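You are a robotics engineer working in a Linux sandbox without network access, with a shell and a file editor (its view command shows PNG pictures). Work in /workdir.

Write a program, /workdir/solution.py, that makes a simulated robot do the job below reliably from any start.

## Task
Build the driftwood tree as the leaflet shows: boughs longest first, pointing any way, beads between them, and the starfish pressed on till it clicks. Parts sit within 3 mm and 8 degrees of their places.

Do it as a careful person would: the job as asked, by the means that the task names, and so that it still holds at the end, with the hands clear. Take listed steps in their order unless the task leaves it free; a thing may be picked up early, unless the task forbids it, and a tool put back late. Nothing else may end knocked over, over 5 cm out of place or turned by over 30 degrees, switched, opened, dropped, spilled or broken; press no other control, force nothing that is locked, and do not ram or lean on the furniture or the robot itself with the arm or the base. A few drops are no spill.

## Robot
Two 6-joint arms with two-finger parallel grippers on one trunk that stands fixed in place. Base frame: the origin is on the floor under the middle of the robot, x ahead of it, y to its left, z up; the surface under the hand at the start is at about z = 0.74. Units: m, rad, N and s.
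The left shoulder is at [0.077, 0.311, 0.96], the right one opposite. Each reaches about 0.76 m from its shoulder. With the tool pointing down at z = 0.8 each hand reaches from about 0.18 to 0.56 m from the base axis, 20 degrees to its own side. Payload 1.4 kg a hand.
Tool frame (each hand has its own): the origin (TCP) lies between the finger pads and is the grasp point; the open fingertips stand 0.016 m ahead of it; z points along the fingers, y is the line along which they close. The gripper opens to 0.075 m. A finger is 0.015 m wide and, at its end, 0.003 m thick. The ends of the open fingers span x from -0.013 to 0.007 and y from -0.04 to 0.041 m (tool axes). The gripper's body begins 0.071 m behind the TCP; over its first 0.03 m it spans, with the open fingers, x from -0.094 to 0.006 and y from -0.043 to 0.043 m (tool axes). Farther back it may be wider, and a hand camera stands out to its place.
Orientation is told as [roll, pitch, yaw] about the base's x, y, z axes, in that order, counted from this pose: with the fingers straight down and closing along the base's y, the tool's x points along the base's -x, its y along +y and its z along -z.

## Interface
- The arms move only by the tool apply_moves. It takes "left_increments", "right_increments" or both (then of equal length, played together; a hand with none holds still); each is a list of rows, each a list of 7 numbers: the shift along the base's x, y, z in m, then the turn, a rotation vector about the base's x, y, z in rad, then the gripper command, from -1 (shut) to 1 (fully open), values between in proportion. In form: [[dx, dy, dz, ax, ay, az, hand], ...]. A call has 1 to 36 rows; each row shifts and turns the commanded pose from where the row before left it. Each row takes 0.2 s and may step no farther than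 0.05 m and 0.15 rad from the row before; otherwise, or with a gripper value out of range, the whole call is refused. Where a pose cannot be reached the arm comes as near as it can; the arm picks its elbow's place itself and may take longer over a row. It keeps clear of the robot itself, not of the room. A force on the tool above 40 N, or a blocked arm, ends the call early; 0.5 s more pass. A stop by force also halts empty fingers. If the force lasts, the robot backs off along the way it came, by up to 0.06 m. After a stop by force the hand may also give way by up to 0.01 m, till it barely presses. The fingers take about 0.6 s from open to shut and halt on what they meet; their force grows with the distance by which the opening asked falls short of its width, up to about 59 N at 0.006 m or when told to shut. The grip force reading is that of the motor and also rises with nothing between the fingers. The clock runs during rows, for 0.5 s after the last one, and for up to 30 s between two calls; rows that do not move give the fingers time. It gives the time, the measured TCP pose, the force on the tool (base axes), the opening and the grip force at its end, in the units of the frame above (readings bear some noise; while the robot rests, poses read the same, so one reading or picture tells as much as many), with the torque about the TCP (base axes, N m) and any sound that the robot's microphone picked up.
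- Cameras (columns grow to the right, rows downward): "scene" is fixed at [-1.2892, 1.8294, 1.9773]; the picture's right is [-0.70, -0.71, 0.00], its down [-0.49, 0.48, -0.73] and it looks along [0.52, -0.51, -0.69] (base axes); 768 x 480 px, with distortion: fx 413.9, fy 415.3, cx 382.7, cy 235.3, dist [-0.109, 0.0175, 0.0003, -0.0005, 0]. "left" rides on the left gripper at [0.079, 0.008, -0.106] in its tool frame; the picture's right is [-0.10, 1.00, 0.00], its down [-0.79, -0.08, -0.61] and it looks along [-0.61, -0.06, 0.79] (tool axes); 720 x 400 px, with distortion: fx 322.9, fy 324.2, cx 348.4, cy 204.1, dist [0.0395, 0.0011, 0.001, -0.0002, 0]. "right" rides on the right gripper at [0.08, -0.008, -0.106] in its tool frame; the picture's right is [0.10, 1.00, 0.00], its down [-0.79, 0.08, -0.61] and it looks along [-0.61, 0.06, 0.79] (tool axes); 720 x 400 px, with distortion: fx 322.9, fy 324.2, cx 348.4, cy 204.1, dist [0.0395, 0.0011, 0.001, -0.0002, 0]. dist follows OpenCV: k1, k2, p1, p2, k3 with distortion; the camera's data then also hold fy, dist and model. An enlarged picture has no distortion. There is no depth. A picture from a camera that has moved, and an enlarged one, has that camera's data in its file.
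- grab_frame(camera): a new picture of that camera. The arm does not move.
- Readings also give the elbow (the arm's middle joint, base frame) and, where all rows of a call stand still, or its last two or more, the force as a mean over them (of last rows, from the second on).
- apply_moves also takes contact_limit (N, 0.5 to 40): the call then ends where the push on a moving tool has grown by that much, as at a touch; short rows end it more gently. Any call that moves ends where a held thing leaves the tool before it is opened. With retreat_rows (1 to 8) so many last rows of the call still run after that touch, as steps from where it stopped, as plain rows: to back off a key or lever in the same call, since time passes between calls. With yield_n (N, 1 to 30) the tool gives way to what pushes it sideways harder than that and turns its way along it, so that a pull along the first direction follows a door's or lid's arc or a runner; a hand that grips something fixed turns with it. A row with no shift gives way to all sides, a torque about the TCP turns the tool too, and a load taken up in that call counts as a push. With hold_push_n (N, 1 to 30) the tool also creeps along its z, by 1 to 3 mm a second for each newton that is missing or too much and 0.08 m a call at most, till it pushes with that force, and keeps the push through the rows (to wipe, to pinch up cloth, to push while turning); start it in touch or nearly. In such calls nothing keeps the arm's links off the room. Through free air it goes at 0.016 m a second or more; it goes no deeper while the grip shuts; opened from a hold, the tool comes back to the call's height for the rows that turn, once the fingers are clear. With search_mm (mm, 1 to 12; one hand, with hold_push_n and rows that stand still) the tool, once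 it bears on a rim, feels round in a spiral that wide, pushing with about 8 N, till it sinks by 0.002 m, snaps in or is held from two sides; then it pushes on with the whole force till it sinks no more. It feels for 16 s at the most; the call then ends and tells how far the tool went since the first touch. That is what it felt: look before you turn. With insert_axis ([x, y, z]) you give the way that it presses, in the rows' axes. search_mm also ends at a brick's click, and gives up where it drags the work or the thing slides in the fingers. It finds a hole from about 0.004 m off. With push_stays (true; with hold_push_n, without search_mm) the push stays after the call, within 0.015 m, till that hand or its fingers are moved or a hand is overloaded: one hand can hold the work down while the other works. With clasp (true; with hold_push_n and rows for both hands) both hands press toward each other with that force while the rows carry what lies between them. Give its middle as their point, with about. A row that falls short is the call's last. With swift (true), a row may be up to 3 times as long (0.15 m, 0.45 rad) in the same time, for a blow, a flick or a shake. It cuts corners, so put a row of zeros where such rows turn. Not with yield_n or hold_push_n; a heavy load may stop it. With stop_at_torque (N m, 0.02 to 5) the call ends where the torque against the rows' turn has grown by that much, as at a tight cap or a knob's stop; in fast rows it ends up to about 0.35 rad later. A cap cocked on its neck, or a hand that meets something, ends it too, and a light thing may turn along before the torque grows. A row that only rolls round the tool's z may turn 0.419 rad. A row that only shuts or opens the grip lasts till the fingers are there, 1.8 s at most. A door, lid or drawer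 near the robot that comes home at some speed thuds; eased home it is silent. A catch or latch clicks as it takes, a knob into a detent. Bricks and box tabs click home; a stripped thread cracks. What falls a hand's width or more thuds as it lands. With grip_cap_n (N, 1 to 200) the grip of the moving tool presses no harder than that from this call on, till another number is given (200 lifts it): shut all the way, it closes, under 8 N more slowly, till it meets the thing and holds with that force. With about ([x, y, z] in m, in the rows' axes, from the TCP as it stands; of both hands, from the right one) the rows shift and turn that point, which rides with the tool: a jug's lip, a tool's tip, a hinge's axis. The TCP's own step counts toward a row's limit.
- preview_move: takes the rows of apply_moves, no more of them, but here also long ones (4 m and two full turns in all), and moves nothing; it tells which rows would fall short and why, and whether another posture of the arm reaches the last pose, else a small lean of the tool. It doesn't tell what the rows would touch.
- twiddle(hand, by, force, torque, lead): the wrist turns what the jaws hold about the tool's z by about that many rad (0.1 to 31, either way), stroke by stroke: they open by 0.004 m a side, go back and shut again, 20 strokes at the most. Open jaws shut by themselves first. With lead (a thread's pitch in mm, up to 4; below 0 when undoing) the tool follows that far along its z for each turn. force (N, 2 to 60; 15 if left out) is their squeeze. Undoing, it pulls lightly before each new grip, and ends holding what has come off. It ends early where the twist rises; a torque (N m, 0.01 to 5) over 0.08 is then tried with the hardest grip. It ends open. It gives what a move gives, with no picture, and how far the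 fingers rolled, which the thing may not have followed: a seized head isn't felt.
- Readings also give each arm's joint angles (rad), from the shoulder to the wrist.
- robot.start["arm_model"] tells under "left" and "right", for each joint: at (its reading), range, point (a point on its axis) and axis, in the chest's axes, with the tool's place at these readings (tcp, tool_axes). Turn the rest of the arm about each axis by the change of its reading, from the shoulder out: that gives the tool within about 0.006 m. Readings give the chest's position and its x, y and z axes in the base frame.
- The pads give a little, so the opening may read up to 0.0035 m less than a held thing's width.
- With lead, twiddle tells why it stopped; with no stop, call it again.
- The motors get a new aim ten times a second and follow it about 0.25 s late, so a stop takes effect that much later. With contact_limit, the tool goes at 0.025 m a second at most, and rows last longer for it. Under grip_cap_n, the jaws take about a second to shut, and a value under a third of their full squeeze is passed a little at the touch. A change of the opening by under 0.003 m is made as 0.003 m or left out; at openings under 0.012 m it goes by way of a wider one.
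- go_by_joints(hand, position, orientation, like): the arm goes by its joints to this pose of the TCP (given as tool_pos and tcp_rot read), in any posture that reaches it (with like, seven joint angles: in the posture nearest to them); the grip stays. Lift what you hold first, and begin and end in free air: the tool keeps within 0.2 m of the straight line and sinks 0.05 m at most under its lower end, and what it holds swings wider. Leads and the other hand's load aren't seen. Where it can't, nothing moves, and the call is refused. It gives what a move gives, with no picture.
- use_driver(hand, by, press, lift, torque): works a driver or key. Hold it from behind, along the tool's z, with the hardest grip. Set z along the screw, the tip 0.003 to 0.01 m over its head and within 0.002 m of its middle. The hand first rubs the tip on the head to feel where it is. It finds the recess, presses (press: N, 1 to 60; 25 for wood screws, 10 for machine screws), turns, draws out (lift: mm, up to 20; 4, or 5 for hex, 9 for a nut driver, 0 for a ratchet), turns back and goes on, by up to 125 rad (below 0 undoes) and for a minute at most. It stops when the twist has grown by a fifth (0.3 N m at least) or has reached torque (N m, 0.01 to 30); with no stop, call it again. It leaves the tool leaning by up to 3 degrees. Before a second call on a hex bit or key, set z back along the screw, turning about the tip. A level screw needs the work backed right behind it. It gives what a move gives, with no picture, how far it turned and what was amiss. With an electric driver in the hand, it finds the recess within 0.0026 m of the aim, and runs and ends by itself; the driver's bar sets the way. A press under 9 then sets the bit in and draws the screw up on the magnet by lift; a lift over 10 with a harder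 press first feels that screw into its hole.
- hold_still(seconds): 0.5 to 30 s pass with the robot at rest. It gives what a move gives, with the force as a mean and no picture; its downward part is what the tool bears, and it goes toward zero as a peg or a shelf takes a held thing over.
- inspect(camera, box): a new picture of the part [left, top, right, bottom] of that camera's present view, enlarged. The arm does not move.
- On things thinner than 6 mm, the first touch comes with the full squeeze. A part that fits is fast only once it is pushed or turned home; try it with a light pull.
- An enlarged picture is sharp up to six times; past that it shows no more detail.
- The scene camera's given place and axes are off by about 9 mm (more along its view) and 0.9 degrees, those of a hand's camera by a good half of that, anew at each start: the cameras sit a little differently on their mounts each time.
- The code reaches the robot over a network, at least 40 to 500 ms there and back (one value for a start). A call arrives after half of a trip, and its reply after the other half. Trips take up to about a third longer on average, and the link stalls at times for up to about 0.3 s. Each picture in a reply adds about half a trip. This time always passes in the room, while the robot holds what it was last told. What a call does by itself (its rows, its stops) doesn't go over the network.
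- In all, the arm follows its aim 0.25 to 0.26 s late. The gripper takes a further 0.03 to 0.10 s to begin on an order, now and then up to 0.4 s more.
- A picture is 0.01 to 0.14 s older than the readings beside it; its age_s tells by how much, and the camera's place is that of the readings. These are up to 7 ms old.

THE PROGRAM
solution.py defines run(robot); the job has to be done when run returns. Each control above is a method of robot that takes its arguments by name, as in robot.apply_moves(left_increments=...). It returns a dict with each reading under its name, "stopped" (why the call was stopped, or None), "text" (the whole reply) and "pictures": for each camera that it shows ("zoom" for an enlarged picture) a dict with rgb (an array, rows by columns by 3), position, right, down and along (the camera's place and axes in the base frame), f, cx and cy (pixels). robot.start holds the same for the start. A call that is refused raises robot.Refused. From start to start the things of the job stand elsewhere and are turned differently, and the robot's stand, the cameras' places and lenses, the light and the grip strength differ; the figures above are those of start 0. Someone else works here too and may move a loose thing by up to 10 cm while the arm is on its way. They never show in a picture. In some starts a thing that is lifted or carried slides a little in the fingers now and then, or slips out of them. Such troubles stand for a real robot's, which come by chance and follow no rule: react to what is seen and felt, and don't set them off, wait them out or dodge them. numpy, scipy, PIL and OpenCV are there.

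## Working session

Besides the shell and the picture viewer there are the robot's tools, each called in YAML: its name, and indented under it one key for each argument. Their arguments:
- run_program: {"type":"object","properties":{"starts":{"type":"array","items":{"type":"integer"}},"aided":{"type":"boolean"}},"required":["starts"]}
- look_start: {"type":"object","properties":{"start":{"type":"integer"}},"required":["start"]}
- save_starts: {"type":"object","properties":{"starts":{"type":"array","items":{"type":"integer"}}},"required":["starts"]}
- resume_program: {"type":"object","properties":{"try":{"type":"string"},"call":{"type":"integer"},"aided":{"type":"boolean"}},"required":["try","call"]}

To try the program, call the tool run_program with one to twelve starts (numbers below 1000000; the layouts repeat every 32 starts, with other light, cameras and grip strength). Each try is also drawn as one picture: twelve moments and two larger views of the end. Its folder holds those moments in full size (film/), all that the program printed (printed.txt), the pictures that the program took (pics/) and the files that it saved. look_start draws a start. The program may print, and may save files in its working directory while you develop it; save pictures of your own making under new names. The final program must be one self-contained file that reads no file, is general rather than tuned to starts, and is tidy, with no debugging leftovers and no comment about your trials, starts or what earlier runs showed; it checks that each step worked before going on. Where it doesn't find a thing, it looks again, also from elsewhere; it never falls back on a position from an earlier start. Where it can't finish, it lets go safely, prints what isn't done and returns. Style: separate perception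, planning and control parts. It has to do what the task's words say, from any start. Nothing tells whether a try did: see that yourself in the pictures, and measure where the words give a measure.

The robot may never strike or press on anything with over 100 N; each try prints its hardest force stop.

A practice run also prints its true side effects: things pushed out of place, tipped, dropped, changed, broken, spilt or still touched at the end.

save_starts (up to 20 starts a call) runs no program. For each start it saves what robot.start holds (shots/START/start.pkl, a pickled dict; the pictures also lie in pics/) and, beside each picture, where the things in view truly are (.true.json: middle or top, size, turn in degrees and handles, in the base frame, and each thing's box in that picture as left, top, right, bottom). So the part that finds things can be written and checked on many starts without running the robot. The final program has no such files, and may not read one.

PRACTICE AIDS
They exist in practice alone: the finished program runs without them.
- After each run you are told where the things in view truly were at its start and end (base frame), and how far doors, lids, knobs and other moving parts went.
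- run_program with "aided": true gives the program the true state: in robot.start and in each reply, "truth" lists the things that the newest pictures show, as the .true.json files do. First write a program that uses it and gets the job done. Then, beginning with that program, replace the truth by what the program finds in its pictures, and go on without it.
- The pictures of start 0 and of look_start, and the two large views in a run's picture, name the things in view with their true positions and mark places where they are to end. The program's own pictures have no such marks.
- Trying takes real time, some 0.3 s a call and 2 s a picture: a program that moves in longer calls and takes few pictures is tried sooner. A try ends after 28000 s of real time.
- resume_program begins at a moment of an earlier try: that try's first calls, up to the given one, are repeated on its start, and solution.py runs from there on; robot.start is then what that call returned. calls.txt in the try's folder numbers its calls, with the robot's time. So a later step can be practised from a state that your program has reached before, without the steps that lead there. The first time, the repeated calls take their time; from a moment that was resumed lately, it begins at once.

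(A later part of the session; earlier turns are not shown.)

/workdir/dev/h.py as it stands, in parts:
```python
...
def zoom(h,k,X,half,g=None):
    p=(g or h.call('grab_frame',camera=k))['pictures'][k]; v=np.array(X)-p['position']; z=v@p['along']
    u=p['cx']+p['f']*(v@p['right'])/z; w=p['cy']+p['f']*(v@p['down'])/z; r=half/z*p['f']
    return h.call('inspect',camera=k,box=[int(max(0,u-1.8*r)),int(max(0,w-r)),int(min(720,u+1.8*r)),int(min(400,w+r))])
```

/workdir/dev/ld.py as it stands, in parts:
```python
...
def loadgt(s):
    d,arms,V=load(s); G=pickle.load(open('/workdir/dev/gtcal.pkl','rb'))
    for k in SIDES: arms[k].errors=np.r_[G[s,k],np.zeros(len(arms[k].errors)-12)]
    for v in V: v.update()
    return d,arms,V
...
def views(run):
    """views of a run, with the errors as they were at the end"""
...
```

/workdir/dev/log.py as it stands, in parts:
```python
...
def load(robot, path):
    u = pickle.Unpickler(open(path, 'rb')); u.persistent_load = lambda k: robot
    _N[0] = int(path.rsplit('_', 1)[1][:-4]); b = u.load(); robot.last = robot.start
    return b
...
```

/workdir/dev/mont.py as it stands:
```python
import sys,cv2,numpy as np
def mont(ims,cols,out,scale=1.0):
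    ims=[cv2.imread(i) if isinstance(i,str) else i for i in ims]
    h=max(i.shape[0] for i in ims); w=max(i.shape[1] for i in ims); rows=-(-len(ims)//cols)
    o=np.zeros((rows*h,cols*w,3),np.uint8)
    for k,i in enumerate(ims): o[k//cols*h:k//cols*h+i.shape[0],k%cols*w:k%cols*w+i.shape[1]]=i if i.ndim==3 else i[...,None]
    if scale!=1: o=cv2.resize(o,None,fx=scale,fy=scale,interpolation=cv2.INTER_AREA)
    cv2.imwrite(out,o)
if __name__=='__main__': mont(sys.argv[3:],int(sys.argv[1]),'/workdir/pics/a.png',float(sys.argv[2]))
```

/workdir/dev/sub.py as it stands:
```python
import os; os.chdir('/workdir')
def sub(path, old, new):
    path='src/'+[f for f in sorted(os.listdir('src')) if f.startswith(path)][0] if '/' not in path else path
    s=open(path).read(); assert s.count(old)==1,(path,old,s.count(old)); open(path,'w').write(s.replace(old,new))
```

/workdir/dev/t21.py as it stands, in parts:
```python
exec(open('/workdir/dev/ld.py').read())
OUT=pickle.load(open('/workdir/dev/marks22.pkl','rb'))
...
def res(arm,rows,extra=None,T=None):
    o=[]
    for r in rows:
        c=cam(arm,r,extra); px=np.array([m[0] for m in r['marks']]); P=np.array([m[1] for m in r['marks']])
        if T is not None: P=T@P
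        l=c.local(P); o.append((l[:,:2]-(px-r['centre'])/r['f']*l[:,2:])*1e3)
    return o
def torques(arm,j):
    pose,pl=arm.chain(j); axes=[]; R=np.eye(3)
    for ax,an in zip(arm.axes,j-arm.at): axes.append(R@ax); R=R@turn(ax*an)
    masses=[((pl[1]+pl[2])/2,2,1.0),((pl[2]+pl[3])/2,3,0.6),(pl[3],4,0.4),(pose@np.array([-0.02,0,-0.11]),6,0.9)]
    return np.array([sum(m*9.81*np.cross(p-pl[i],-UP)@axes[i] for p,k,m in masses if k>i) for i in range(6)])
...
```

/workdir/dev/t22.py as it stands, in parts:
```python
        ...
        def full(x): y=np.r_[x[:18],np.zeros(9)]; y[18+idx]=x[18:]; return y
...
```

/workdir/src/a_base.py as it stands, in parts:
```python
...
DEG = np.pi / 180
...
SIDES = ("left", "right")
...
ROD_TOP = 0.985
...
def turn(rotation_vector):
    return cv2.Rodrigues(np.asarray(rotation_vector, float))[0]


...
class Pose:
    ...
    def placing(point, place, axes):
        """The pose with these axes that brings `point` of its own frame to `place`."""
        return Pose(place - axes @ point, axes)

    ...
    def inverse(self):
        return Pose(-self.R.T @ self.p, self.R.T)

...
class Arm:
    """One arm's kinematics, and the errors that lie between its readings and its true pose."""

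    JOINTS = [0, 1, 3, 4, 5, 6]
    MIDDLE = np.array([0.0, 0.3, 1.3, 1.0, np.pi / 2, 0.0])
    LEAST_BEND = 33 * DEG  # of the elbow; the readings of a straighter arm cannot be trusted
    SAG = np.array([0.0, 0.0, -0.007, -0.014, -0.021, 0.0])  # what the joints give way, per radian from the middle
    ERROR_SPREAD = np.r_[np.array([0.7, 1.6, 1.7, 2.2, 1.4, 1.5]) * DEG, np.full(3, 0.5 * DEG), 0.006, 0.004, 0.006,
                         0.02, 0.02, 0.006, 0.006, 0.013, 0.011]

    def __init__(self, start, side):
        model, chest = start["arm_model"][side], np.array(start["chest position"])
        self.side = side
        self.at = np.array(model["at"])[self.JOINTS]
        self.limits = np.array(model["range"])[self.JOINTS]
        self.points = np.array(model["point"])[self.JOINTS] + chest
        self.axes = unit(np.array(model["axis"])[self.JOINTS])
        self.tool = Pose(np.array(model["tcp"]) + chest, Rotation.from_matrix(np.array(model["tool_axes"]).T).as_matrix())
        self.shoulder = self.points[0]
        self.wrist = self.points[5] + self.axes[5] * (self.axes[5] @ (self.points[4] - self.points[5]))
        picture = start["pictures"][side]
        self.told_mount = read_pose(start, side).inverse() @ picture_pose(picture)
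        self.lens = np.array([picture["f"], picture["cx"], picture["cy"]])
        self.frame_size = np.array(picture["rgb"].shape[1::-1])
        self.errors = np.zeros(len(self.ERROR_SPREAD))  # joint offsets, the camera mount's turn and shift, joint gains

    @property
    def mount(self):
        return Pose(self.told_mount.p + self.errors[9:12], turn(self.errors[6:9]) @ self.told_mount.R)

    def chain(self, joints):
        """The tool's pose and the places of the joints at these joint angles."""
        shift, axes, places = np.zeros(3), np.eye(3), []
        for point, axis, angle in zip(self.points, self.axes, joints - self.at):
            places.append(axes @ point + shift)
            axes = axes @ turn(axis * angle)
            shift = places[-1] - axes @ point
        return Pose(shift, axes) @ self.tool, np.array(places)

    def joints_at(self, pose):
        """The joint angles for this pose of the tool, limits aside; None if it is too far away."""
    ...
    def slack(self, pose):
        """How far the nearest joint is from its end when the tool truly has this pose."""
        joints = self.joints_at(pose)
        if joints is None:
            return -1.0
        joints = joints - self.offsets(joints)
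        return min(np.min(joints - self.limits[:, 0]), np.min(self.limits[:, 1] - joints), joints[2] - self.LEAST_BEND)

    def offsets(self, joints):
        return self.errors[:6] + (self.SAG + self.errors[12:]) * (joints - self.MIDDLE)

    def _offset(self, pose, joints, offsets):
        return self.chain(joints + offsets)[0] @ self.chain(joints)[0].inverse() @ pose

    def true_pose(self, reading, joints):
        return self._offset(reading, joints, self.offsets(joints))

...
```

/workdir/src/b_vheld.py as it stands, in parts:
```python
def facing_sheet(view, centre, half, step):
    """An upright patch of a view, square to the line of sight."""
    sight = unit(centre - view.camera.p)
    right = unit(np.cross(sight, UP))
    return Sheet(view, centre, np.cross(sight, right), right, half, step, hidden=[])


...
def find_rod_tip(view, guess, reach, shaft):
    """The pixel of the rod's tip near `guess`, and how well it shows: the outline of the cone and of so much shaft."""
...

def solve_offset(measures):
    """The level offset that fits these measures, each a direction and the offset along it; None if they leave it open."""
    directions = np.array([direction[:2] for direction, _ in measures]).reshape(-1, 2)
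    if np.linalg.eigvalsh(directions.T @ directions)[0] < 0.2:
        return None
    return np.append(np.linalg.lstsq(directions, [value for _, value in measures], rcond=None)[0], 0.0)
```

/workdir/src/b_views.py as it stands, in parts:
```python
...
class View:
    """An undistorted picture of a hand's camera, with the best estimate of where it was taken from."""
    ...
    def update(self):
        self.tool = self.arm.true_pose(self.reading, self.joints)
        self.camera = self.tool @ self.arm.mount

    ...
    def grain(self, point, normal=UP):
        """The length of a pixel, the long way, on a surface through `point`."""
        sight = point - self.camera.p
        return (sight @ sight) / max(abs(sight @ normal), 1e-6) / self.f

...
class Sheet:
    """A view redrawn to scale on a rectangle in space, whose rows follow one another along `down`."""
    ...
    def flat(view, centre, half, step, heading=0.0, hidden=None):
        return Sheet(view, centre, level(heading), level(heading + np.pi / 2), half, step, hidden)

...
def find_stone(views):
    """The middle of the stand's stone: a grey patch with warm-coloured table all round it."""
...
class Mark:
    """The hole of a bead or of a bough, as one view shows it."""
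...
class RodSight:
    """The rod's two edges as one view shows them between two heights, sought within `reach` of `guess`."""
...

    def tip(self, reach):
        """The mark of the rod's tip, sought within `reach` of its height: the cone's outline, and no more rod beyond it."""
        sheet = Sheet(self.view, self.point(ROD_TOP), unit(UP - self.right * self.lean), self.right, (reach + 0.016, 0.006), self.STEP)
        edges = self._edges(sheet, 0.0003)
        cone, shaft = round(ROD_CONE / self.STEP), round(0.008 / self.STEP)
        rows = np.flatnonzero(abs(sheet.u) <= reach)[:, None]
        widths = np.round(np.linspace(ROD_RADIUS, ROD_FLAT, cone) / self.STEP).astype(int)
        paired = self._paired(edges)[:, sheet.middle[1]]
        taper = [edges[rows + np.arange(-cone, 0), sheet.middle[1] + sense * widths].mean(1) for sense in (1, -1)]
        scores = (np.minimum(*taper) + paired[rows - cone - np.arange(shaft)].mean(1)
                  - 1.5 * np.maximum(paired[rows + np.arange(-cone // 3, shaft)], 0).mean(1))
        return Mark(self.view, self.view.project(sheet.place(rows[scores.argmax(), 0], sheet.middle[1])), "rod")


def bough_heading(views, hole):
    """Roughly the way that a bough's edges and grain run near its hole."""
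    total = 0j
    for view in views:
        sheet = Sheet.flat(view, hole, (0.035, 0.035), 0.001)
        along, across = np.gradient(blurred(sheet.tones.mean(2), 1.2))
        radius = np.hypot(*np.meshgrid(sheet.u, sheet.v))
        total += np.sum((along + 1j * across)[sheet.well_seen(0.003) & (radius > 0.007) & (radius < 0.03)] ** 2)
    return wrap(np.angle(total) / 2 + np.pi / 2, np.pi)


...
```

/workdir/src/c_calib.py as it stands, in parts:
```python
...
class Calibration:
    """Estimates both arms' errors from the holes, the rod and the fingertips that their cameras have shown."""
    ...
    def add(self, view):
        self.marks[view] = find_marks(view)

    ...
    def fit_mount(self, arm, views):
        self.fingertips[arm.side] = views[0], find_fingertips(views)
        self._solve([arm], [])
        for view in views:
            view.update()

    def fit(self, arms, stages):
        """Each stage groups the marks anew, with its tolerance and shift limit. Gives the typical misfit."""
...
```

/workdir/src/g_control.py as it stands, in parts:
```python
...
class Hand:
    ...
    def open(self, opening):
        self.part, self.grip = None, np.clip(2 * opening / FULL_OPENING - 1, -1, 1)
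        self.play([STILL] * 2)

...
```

```bash
cd /workdir; python3 - <<'E'
exec(open('/workdir/dev/sub.py').read())
sub('a_','''    SAG = np.array([0.0, 0.0, -0.007, -0.014, -0.021, 0.0])  # what the joints give way, per radian from the middle
    ERROR_SPREAD = np.r_[np.array([0.7, 1.6, 1.7, 2.2, 1.4, 1.5]) * DEG, np.full(3, 0.5 * DEG), 0.006, 0.004, 0.006,
                         0.02, 0.02, 0.006, 0.006, 0.013, 0.011]
''','''    SAG = np.array([0.0, 0.0, -0.005, -0.01, -0.023, 0.0])  # what the joints give way, per radian from the middle
    ERROR_SPREAD = np.r_[np.array([0.5, 1.4, 1.4, 2.0, 1.0, 1.5]) * DEG,  # the joints' offsets
                         np.full(3, 0.5 * DEG), 0.006, 0.004, 0.006,  # the camera's turn and shift on its mount
                         0.004, 0.008, 0.006, 0.006, 0.007, 0.005,  # the joints' gains
                         0.008, 0.004, 0.003, 0.003, 0.008]  # the shoulder's shift and lean
''')
sub('a_','''  # joint offsets, the camera mount's turn and shift, joint gains
''','\n')
sub('a_','''    def chain(self, joints):''','''    @property
    def misplacement(self):
        """Takes the arm from where it is told to stand to where it truly does."""
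        return Pose.placing(self.shoulder, self.shoulder + self.errors[18:21], turn([*self.errors[21:], 0]))

    def chain(self, joints):''')
sub('a_','''        joints = self.joints_at(pose)
        if joints is None:
            return -1.0''','''        joints = self.joints_at(self.misplacement.inverse() @ pose)
        if joints is None:
            return -1.0''')
sub('a_','self.errors[12:])','self.errors[12:18])')
sub('a_','return self._offset(reading, joints, self.offsets(joints))','return self.misplacement @ self._offset(reading, joints, self.offsets(joints))')
sub('a_','''has this pose."""
        joints = self.joints_at(pose)
        return pose if''','''has this pose."""
        pose = self.misplacement.inverse() @ pose
        joints = self.joints_at(pose)
        return pose if''')
E
cat > dev/t23.py <<'E'
exec(open('/workdir/dev/t21.py').read().split('for run,(arms')[0])
def cam(arm,r,extra=None): return arm.true_pose(r['reading'],r['joints'])@arm.mount
def survey_views(run):
    d=pickle.load(open(f'/workdir/runs/{run}/log.pkl','rb')); files=sorted(glob.glob(f'/workdir/runs/{run}/pics/*zoom.png'),key=lambda f:int(os.path.basename(f).split('_')[0]))
    arms={k:Arm(d['start'],k) for k in SIDES}; V=[]
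    for f,v in zip(files,d['views']):
        if 'survey' not in v['who']: break
        w=View(dict(v['pic'],rgb=cv2.imread(f)[...,::-1].copy()),arms[v['side']],v['joints'],v['opening']); w.who=v['who']; w.truth=v['truth']; V.append(w)
    return list(arms.values()),V
def calibrate(arms,V):
    c=Calibration(arms)
    for arm in arms:
        vs=[v for v in V if v.arm is arm and v.who[0]=='_overview']; c.fit_mount(arm,vs)
        for v in vs: c.add(v)
    for arm in arms:
        for v in V:
            if v.arm is arm and v.who[1]=='_survey_side': v.update(); c.add(v)
        c.fit([arm],((0.014,0.06),(0.008,0.02)))
        stone=find_stone([v for v in c.marks if v.arm is arm]); g=np.array([*stone[:2],ROD_TOP])
        for v in V:
            if v.arm is arm and v.who[1]=='_rod_tips':
                v.update(); s=RodSight(v,g,ROD_TOP-.055,ROD_TOP-.015,.035); px,sc=find_rod_tip(v,g,.035,.03); m=s.tip(.015); print('    tip %.2f %.2f'%(s.score,sc),((px-m.pixel)*.23/v.f*1e3).round(1))
                c.rod_tips.append(Mark(v,px,'rod'))
        c.fit([arm],((0.008,0.0),))
    print('  misfit',c.fit(arms,((0.014,0.06),(0.006,0.0)))); return c
if __name__=='__main__':
  for run,(_,rows) in OUT.items():
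    arms,V=survey_views(run); c=calibrate(arms,V); print(run)
    for arm in arms:
        R=[r for r in rows if r['side']==arm.side and r['marks']]; S=[r for r in R if 'survey' in r['who']]; O=[r for r in R if 'survey' not in r['who']] or S
        f=optimize.least_squares(lambda x:np.concatenate(res(arm,S,None,Pose(x[:3],turn([0,0,x[3]])))).ravel(),np.zeros(4),loss='soft_l1',x_scale=.01); T=Pose(f.x[:3],turn([0,0,f.x[3]]))
        b=[np.linalg.norm(np.median(x,0)) for x in res(arm,O,None,T)]; print('  ',arm.side,(f.x*1e3).round(),np.percentile(b,[50,90,100]).round(1),(arm.errors[18:]*1e3).round(1))
E
time python3 dev/t23.py
```

```text
    tip 0.41 0.17 [ 29.7 -17.9]
    tip 0.63 0.56 [-0.   0.6]
    tip 0.58 0.52 [-0.2  0.3]
    tip 0.63 0.49 [-0.3  1.6]
  misfit 0.3452907891484872
022_start0
   left [ -8.   5.  -1. -15.] [2.5 5.8 9.2] [ 11.    0.3  -5.5  14.6 -29.1]
   right [-16.  -3.   1.  41.] [2.8 3.6 5.4] [-11.   -0.3   2.3   0.8  -8.3]
    tip 0.58 0.43 [0.3 0.2]
    tip 0.62 0.58 [-0.1  0.6]
    tip 0.66 0.59 [0.3 0.4]
    tip 0.61 0.52 [0.2 0. ]
  misfit 0.24660114939763544
022_start2
   left [4. 3. 1. 1.] [1.3 2.5 3.5] [-5.   2.1 -0.2  1.2 -9. ]
   right [ 3. -4.  1.  3.] [1.1 2.2 2.9] [ 5.  -2.1 -2.4  0.6 -7.8]
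    tip 0.42 0.27 [ 0.2 13.4]
    tip 0.64 0.60 [0.1 0.3]
    tip 0.63 0.46 [ 0.  -0.1]
    tip 0.60 0.58 [-0.   0.5]
  misfit 0.2697609479619234
022_start9
   left [ 3. -3. -0.  2.] [0.9 3.  4.3] [  5.9   1.1   0.4  -2.2 -18.8]
   right [ 3. -1. -0. -3.] [0.5 0.8 0.9] [-5.9 -1.1  0.1 -0.3 -6.9]
real	0m29.816s
user	0m31.965s
sys	0m1.228s
```

```bash
cd /workdir; sed -i "s/                c.rod_tips.append(Mark(v,px,'rod'))/                v.px=px,m.pixel\n                if sc>.35: c.rod_tips.append(Mark(v,px,'rod'))\n                else: im=bgr(v).copy(); dot(im,px); dot(im,m.pixel,(255,0,0)); BAD.append(im)/; s/^def calibrate/BAD=[]\ndef calibrate/" dev/t23.py; echo "  mont(BAD,2,'/workdir/pics/a.png')" >> dev/t23.py; python3 dev/t23.py | grep -v tip
```

```text
  misfit 0.30304318825211707
022_start0
   left [-6.  0. -0. -7.] [1.8 4.  5. ] [ 10.3  -1.   -3.7   3.9 -16.3]
   right [-9. -1.  0.  8.] [1.5 2.3 2.6] [-10.3   1.   -0.7   1.1  -5.4]
  misfit 0.24660114939763544
022_start2
   left [4. 3. 1. 1.] [1.3 2.5 3.5] [-5.   2.1 -0.2  1.2 -9. ]
   right [ 3. -4.  1.  3.] [1.1 2.2 2.9] [ 5.  -2.1 -2.4  0.6 -7.8]
  misfit 0.26720803571476365
022_start9
   left [ 3. -4. -1.  3.] [1.  3.5 5.2] [  6.8  -0.1   0.   -1.5 -18.4]
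   right [ 2.  0. -0. -3.] [0.5 0.8 0.9] [-6.8  0.1  0.4 -0.8 -7.5]
```

View /workdir/pics/a.png

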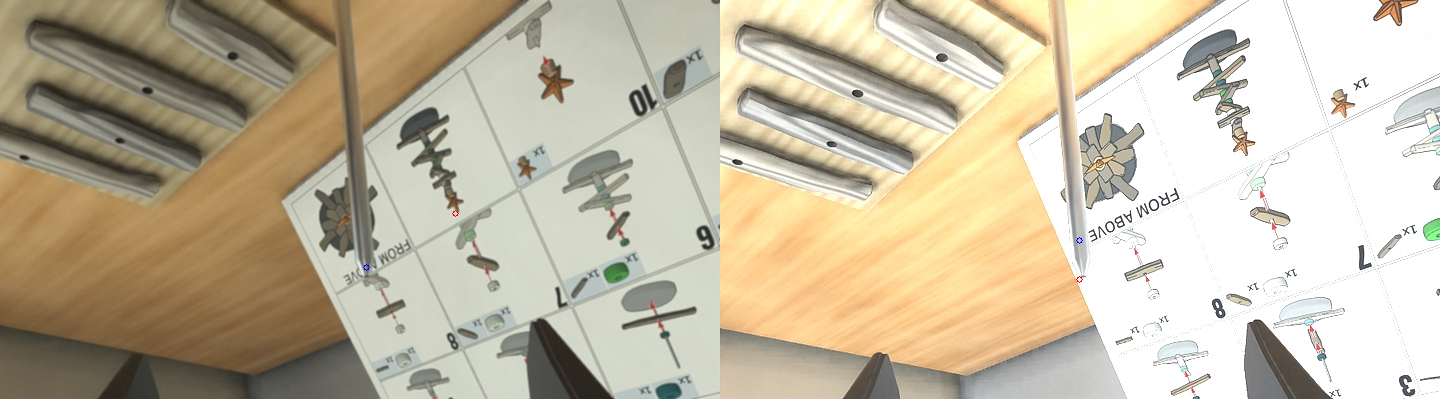

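```bash
cd /workdir; cat > dev/t24.py <<'E'
exec(open('/workdir/dev/t21.py').read().split('for run,(arms')[0])
def cam(arm,r,extra=None):
    j=r['joints']; off=arm.offsets(j)+(0 if extra is None else extra(arm,j))
    return arm.misplacement@arm._offset(r['reading'],j,off)@arm.mount
if not os.path.exists('/workdir/dev/marks22b.pkl'):
    G=pickle.load(open('/workdir/dev/gauge.pkl','rb')); RODS={'022_start0':(.5078,.1451),'022_start2':(.5079,-.0049),'022_start9':(.4572,.1947)}
    for v in G:
        px,sc=find_rod_tip(v,v.tip,0.025,.008)
        OUT[v.run][1].append(dict(call=v.call,who=v.who,side=v.side,joints=v.joints,reading=v.reading,f=v.f,centre=v.centre,marks=[(px,np.array([*RODS[v.run],.985]),'rod')]))
    pickle.dump(OUT,open('/workdir/dev/marks22b.pkl','wb'))
OUT=pickle.load(open('/workdir/dev/marks22b.pkl','rb'))
for run,(arms,rows) in OUT.items():
  for arm in arms:
    R=[r for r in rows if r['side']==arm.side and r['marks']]; Gs=[r for r in R if r['who'][0]=='_gauge']; R=[r for r in R if r['who'][0]!='_gauge']
    if not Gs: continue
    if len(R)>70: R=R[:12]+R[12::2]
    Gs=Gs[::max(len(Gs)//12,1)]
    e0=np.r_[arm.errors[:12],np.zeros(11)]; print(run,arm.side,len(Gs),np.round(Gs[0]['joints']/DEG),np.round(Gs[-1]['joints']/DEG))
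    tq={tuple(r['joints']):torques(arm,r['joints']) for r in R+Gs}
    for tag,D,sp in (('no gauge',R,1e-6),('with',R+Gs,1e-6),('grav',R+Gs,1)):
        ex=lambda x:(lambda a,j:x[23:]*sp*tq[tuple(j)])
        def fn(x): arm.errors=x[:23]; return np.r_[np.concatenate(res(arm,D,ex(x))).ravel(),.5*x[:23]/arm.ERROR_SPREAD,(x[6:12]-e0[6:12])/arm.ERROR_SPREAD[6:12]*2,.5*x[23:]/np.array([.004,.004,.004,.02,.02,.02])]
        f=optimize.least_squares(fn,np.r_[e0,np.zeros(6)],loss='soft_l1',x_scale=.01,max_nfev=12,ftol=1e-3); fn(f.x)
        b,g=([np.linalg.norm(np.median(x,0)) for x in res(arm,Q,ex(f.x))] for Q in (R,Gs))
        print('  ',tag,'%.0f'%f.cost,np.percentile(b,[50,90,100]).round(1),np.percentile(g,[50,90,100]).round(1),(f.x[12:18]+arm.SAG).round(3),(f.x[18:23]*1e3).round(),(f.x[23:]*sp).round(4) if sp==1 else '')
E
time python3 dev/t24.py
```

```text
022_start0 left 10 [ 68. -26. 169. -40. 158.  13.] [-18.  12. 144. -66.   9.  -6.]
   no gauge 88 [0.9 1.8 2.3] [6.9 7.1 7.1] [ 0.001  0.003 -0.006 -0.007 -0.015  0.001] [ 14.   1.  -5.  -0. -15.] 
   with 96 [0.9 1.7 2.4] [0.3 0.4 0.6] [-0.003 -0.001 -0.004 -0.002 -0.004 -0.   ] [ 11.   1.  -4.  -2. -21.] 
   grav 92 [0.9 1.8 2.8] [0.4 0.6 1. ] [-0.003 -0.003 -0.    -0.    -0.005 -0.001] [ 10.   1.  -3.  -1. -22.] [-0.      0.0011  0.0014  0.0072  0.0061  0.0003]
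022_start0 right 15 [ 18.  39. 106. -57.  20.   2.] [ 46.  19. 145. -74.  92.   1.]
   no gauge 37 [0.7 2.1 2.6] [2.8 8.5 8.7] [-0.002  0.007 -0.006 -0.007 -0.023  0.005] [-3.  2. -4. -0. -5.] 
   with 47 [0.8 2.1 3.1] [0.7 1.2 1.7] [-0.005  0.003 -0.005 -0.004 -0.004  0.007] [-5.  1. -5. -2. -8.] 
   grav 59 [0.8 2.  3.3] [0.8 2.4 4.4] [-0.007 -0.003 -0.006 -0.005 -0.     0.005] [ -7.   1.  -7.  -3. -10.] [-0.      0.0011 -0.0007 -0.0005  0.011   0.0003]
022_start2 left 13 [ 62.  11. 151. -71. 141.  -2.] [ 53.   5. 159. -73. 122.  -2.]
   no gauge 45 [0.7 1.5 2.2] [5.8 8.2 8.7] [ 0.     0.008 -0.002 -0.004 -0.021  0.003] [-7. -1. -2. -0. -8.] 
   with 58 [0.8 1.9 3.3] [0.8 1.4 1.6] [-0.003  0.011 -0.002 -0.002 -0.006  0.001] [-8.  2. -6.  1. -2.] 
   grav 63 [0.8 1.5 3.2] [0.5 3.  3.5] [ 0.001  0.008  0.001 -0.001  0.002  0.003] [-7.  1. -4.  1. -9.] [-0.      0.0011  0.0013  0.0036  0.0113  0.    ]
022_start2 right 13 [ 55.   4. 161. -75. 126.   1.] [ 43.   1. 167. -78. 104.   1.]
   no gauge 49 [0.6 1.  2.2] [6.3 9.2 9.8] [-0.001  0.006 -0.004 -0.006 -0.015  0.003] [ 2.  3. -0. -4. -2.] 
   with 61 [0.7 1.2 2.3] [0.5 2.1 2.2] [-0.003 -0.    -0.003 -0.001 -0.002  0.005] [ -1.   2.  -0.   0. -16.] 
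   grav 58 [0.6 1.1 2.1] [0.5 3.4 3.7] [-0.003  0.002  0.002  0.002 -0.009  0.   ] [ -1.   2.   2.  -1. -12.] [0.     0.0014 0.0014 0.0112 0.0241 0.0008]
022_start9 right 17 [ 64.  21. 142. -74. 116.   1.] [ 25.  37. 110. -60.  25.   4.]
   no gauge 9 [0.4 0.6 0.8] [ 7.9 10.4 10.6] [-0.003  0.002 -0.009 -0.016 -0.016  0.   ] [ -9.  -1.  -5.   0. -13.] 
   with 17 [0.3 0.7 0.9] [0.4 0.9 2.1] [-0.007 -0.001 -0.008 -0.005 -0.004 -0.   ] [-10.  -3.  -4.   1. -10.] 
   grav 15 [0.4 0.8 1. ] [0.4 0.9 2. ] [-0.006 -0.001 -0.004 -0.002 -0.004 -0.001] [-10.  -3.  -2.   1. -10.] [ 0.      0.001   0.0006  0.0089  0.0158 -0.    ]
real	1m2.999s
user	1m5.963s
sys	0m1.385s
```

```bash
cd /workdir
python3 - <<'E'
exec(open('/workdir/dev/sub.py').read())
sub('a_','''    SAG = np.array([0.0, 0.0, -0.005, -0.01, -0.023, 0.0])  # what the joints give way, per radian from the middle
''','''    STIFFNESS = np.array([80.0, 80.0, 80.0, 11.0, 11.0, 11.0])  # N m per radian by which a joint lags its aim
    DROOP = 0.016  # of a wrist joint that bears the whole hand; the readings do not show it
''')
sub('a_','0.004, 0.008, 0.006, 0.006, 0.007, 0.005,','0.004, 0.008, 0.007, 0.007, 0.007, 0.005,')
sub('a_','0.008, 0.004, 0.003, 0.003, 0.008]','0.008, 0.004, 0.003, 0.003, 0.01]')
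sub('a_','''        return self.errors[:6] + (self.SAG + self.errors[12:18]) * (joints - self.MIDDLE)
''','''        pitch = np.pi - joints[1:4].sum()
        load = np.array([0, 0, 0, np.sin(pitch) * np.sin(joints[4]), np.cos(pitch) * np.cos(joints[4]), 0])
        return self.errors[:6] + self.errors[12:18] * (joints - self.MIDDLE) + self.DROOP * load

    def lag_under(self, joints, force):
        """By how much the joints have to be aimed past their places for the tool to push with this force."""
        levers = np.array([self.chain(joints + change)[0].p - self.chain(joints)[0].p for change in 1e-4 * np.eye(6)]) / 1e-4
        return levers @ force / self.STIFFNESS
''')
s=open('src/b_vheld.py').read(); i=s.index('def solve_offset')
open('src/b_vheld.py','w').write(s[:i]+'''def solve_offset(measures):
    """The offset that fits these measures, each a direction and the distance along it; None if they are too few or disagree."""
    directions, distances = np.array([each[0] for each in measures]).reshape(-1, 3), np.array([each[1] for each in measures])
    if np.linalg.eigvalsh(directions.T @ directions)[0] < 0.2:
        return None
    offset = np.linalg.lstsq(directions, distances, rcond=None)[0]
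    return offset if np.linalg.norm(directions @ offset - distances) < 0.0015 else None
''')
s=open('src/b_views.py').read(); i=s.index('\n    def tip(self, reach):'); j=s.index('\n\ndef bough_heading')
open('src/b_views.py','w').write(s[:i]+s[j:])
E
python3 - <<'E'
import pickle
LAY=pickle.load(open('/workdir/dev/lay.pkl','rb'))
for s in sorted(LAY):
    for t in LAY[s]:
        if 'star' in t['name']: print(s,t['centre'],t['yaw'],t['tilt'],t.get('foot_top_z'))
E
sed -n 1,40p dev/t13.py | head -50; grep -l StarFit dev/*.py
```

```text
0 [0.43, -0.014, 0.756] -100.0 105 [0.73, 0.781]
1 [0.39, -0.091, 0.756] 174.0 104 [0.73, 0.781]
2 [0.433, -0.137, 0.756] -172.0 104 [0.73, 0.781]
3 [0.357, 0.01, 0.748] -165.0 104 [0.723, 0.773]
4 [0.364, -0.046, 0.751] 98.0 92 [0.733, 0.77]
5 [0.429, -0.081, 0.748] 98.0 104 [0.722, 0.773]
6 [0.383, -0.03, 0.751] 22.0 91 [0.727, 0.776]
7 [0.466, -0.123, 0.756] 169.0 104 [0.73, 0.781]
8 [0.446, -0.106, 0.756] 109.0 104 [0.73, 0.781]
9 [0.331, 0.064, 0.748] -52.0 104 [0.722, 0.773]
10 [0.431, -0.029, 0.756] 25.0 104 [0.73, 0.781]
11 [0.378, 0.073, 0.753] -161.0 114 [0.719, 0.787]
12 [0.408, -0.064, 0.756] -3.0 104 [0.73, 0.781]
13 [0.414, -0.088, 0.756] -61.0 104 [0.73, 0.781]
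14 [0.327, 0.051, 0.755] -135.0 108 [0.733, 0.777]
15 [0.461, -0.057, 0.756] 91.0 104 [0.73, 0.781]
16 [0.399, -0.036, 0.752] 50.0 89 [0.727, 0.777]
17 [0.451, -0.088, 0.752] 15.0 90 [0.738, 0.766]
18 [0.409, -0.1, 0.751] 87.0 93 [0.732, 0.77]
19 [0.474, -0.035, 0.754] -30.0 87 [0.736, 0.772]
__name__='x'; exec(open('/workdir/dev/t12.py').read())
ims=[]
for run in ('010_start0','011_start9'):
    d,arms,V,T,cal=loadcal(run); P=[(crossing(g),g) for g in cal.groups]
    for p,g in P:
        if g[0].kind!='bough' or abs(p[2]-.761)>.004 or len(g)<4: continue
        W=[V[m.view.n] for m in g]; hd=bough_heading(W,p); W.sort(key=lambda v:v.grain(p))
        B=[t for t in T if 'bough' in t['name']]; t=min(B,key=lambda t:np.linalg.norm(np.array(t['centre'])-p))
        for v in W[:3:2]:
            s=Sheet.flat(v,p,(0.125,0.026),0.0005,hd); im=np.ascontiguousarray(np.clip(np.exp(s.tones)-8,0,255).astype(np.uint8)[...,::-1]); im[~s.seen]//=3
            for sg in(-1,1): r=int(s.middle[0]+sg*t['size'][0]/2/s.step); im[r,:12]=im[r,-12:]=(0,0,255)
            ims.append(im)
mont(ims,16,'/workdir/pics/a.png',1)
dev/t15.py
```

```bash
cd /workdir; cat > dev/t25.py <<'E'
exec(open('/workdir/dev/ld.py').read())
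LAY=pickle.load(open('/workdir/dev/lay.pkl','rb')); ims=[]
for s in (0,4,6,11,14,16,17,19):
    d,arms,V=loadgt(s); c=np.array([t for t in LAY[s] if 'star' in t['name']][0]['centre'])
    W=[v for v in V if Sheet.flat(v,c,(.04,.04),.005).seen.mean()>.9]; W.sort(key=lambda v:v.grain(c))
    for v in W[:3]:
        sh=facing_sheet(v,c,(.045,.055),.0005); im=np.clip(np.exp(sh.tones)-8,0,255).astype(np.uint8)[...,::-1].copy(); cv2.putText(im,str(s),(3,14),0,.5,(0,0,255),1); ims.append(im)
mont(ims,6,'/workdir/pics/a.png')
E
python3 dev/t25.py
```

```text
(no output)
```

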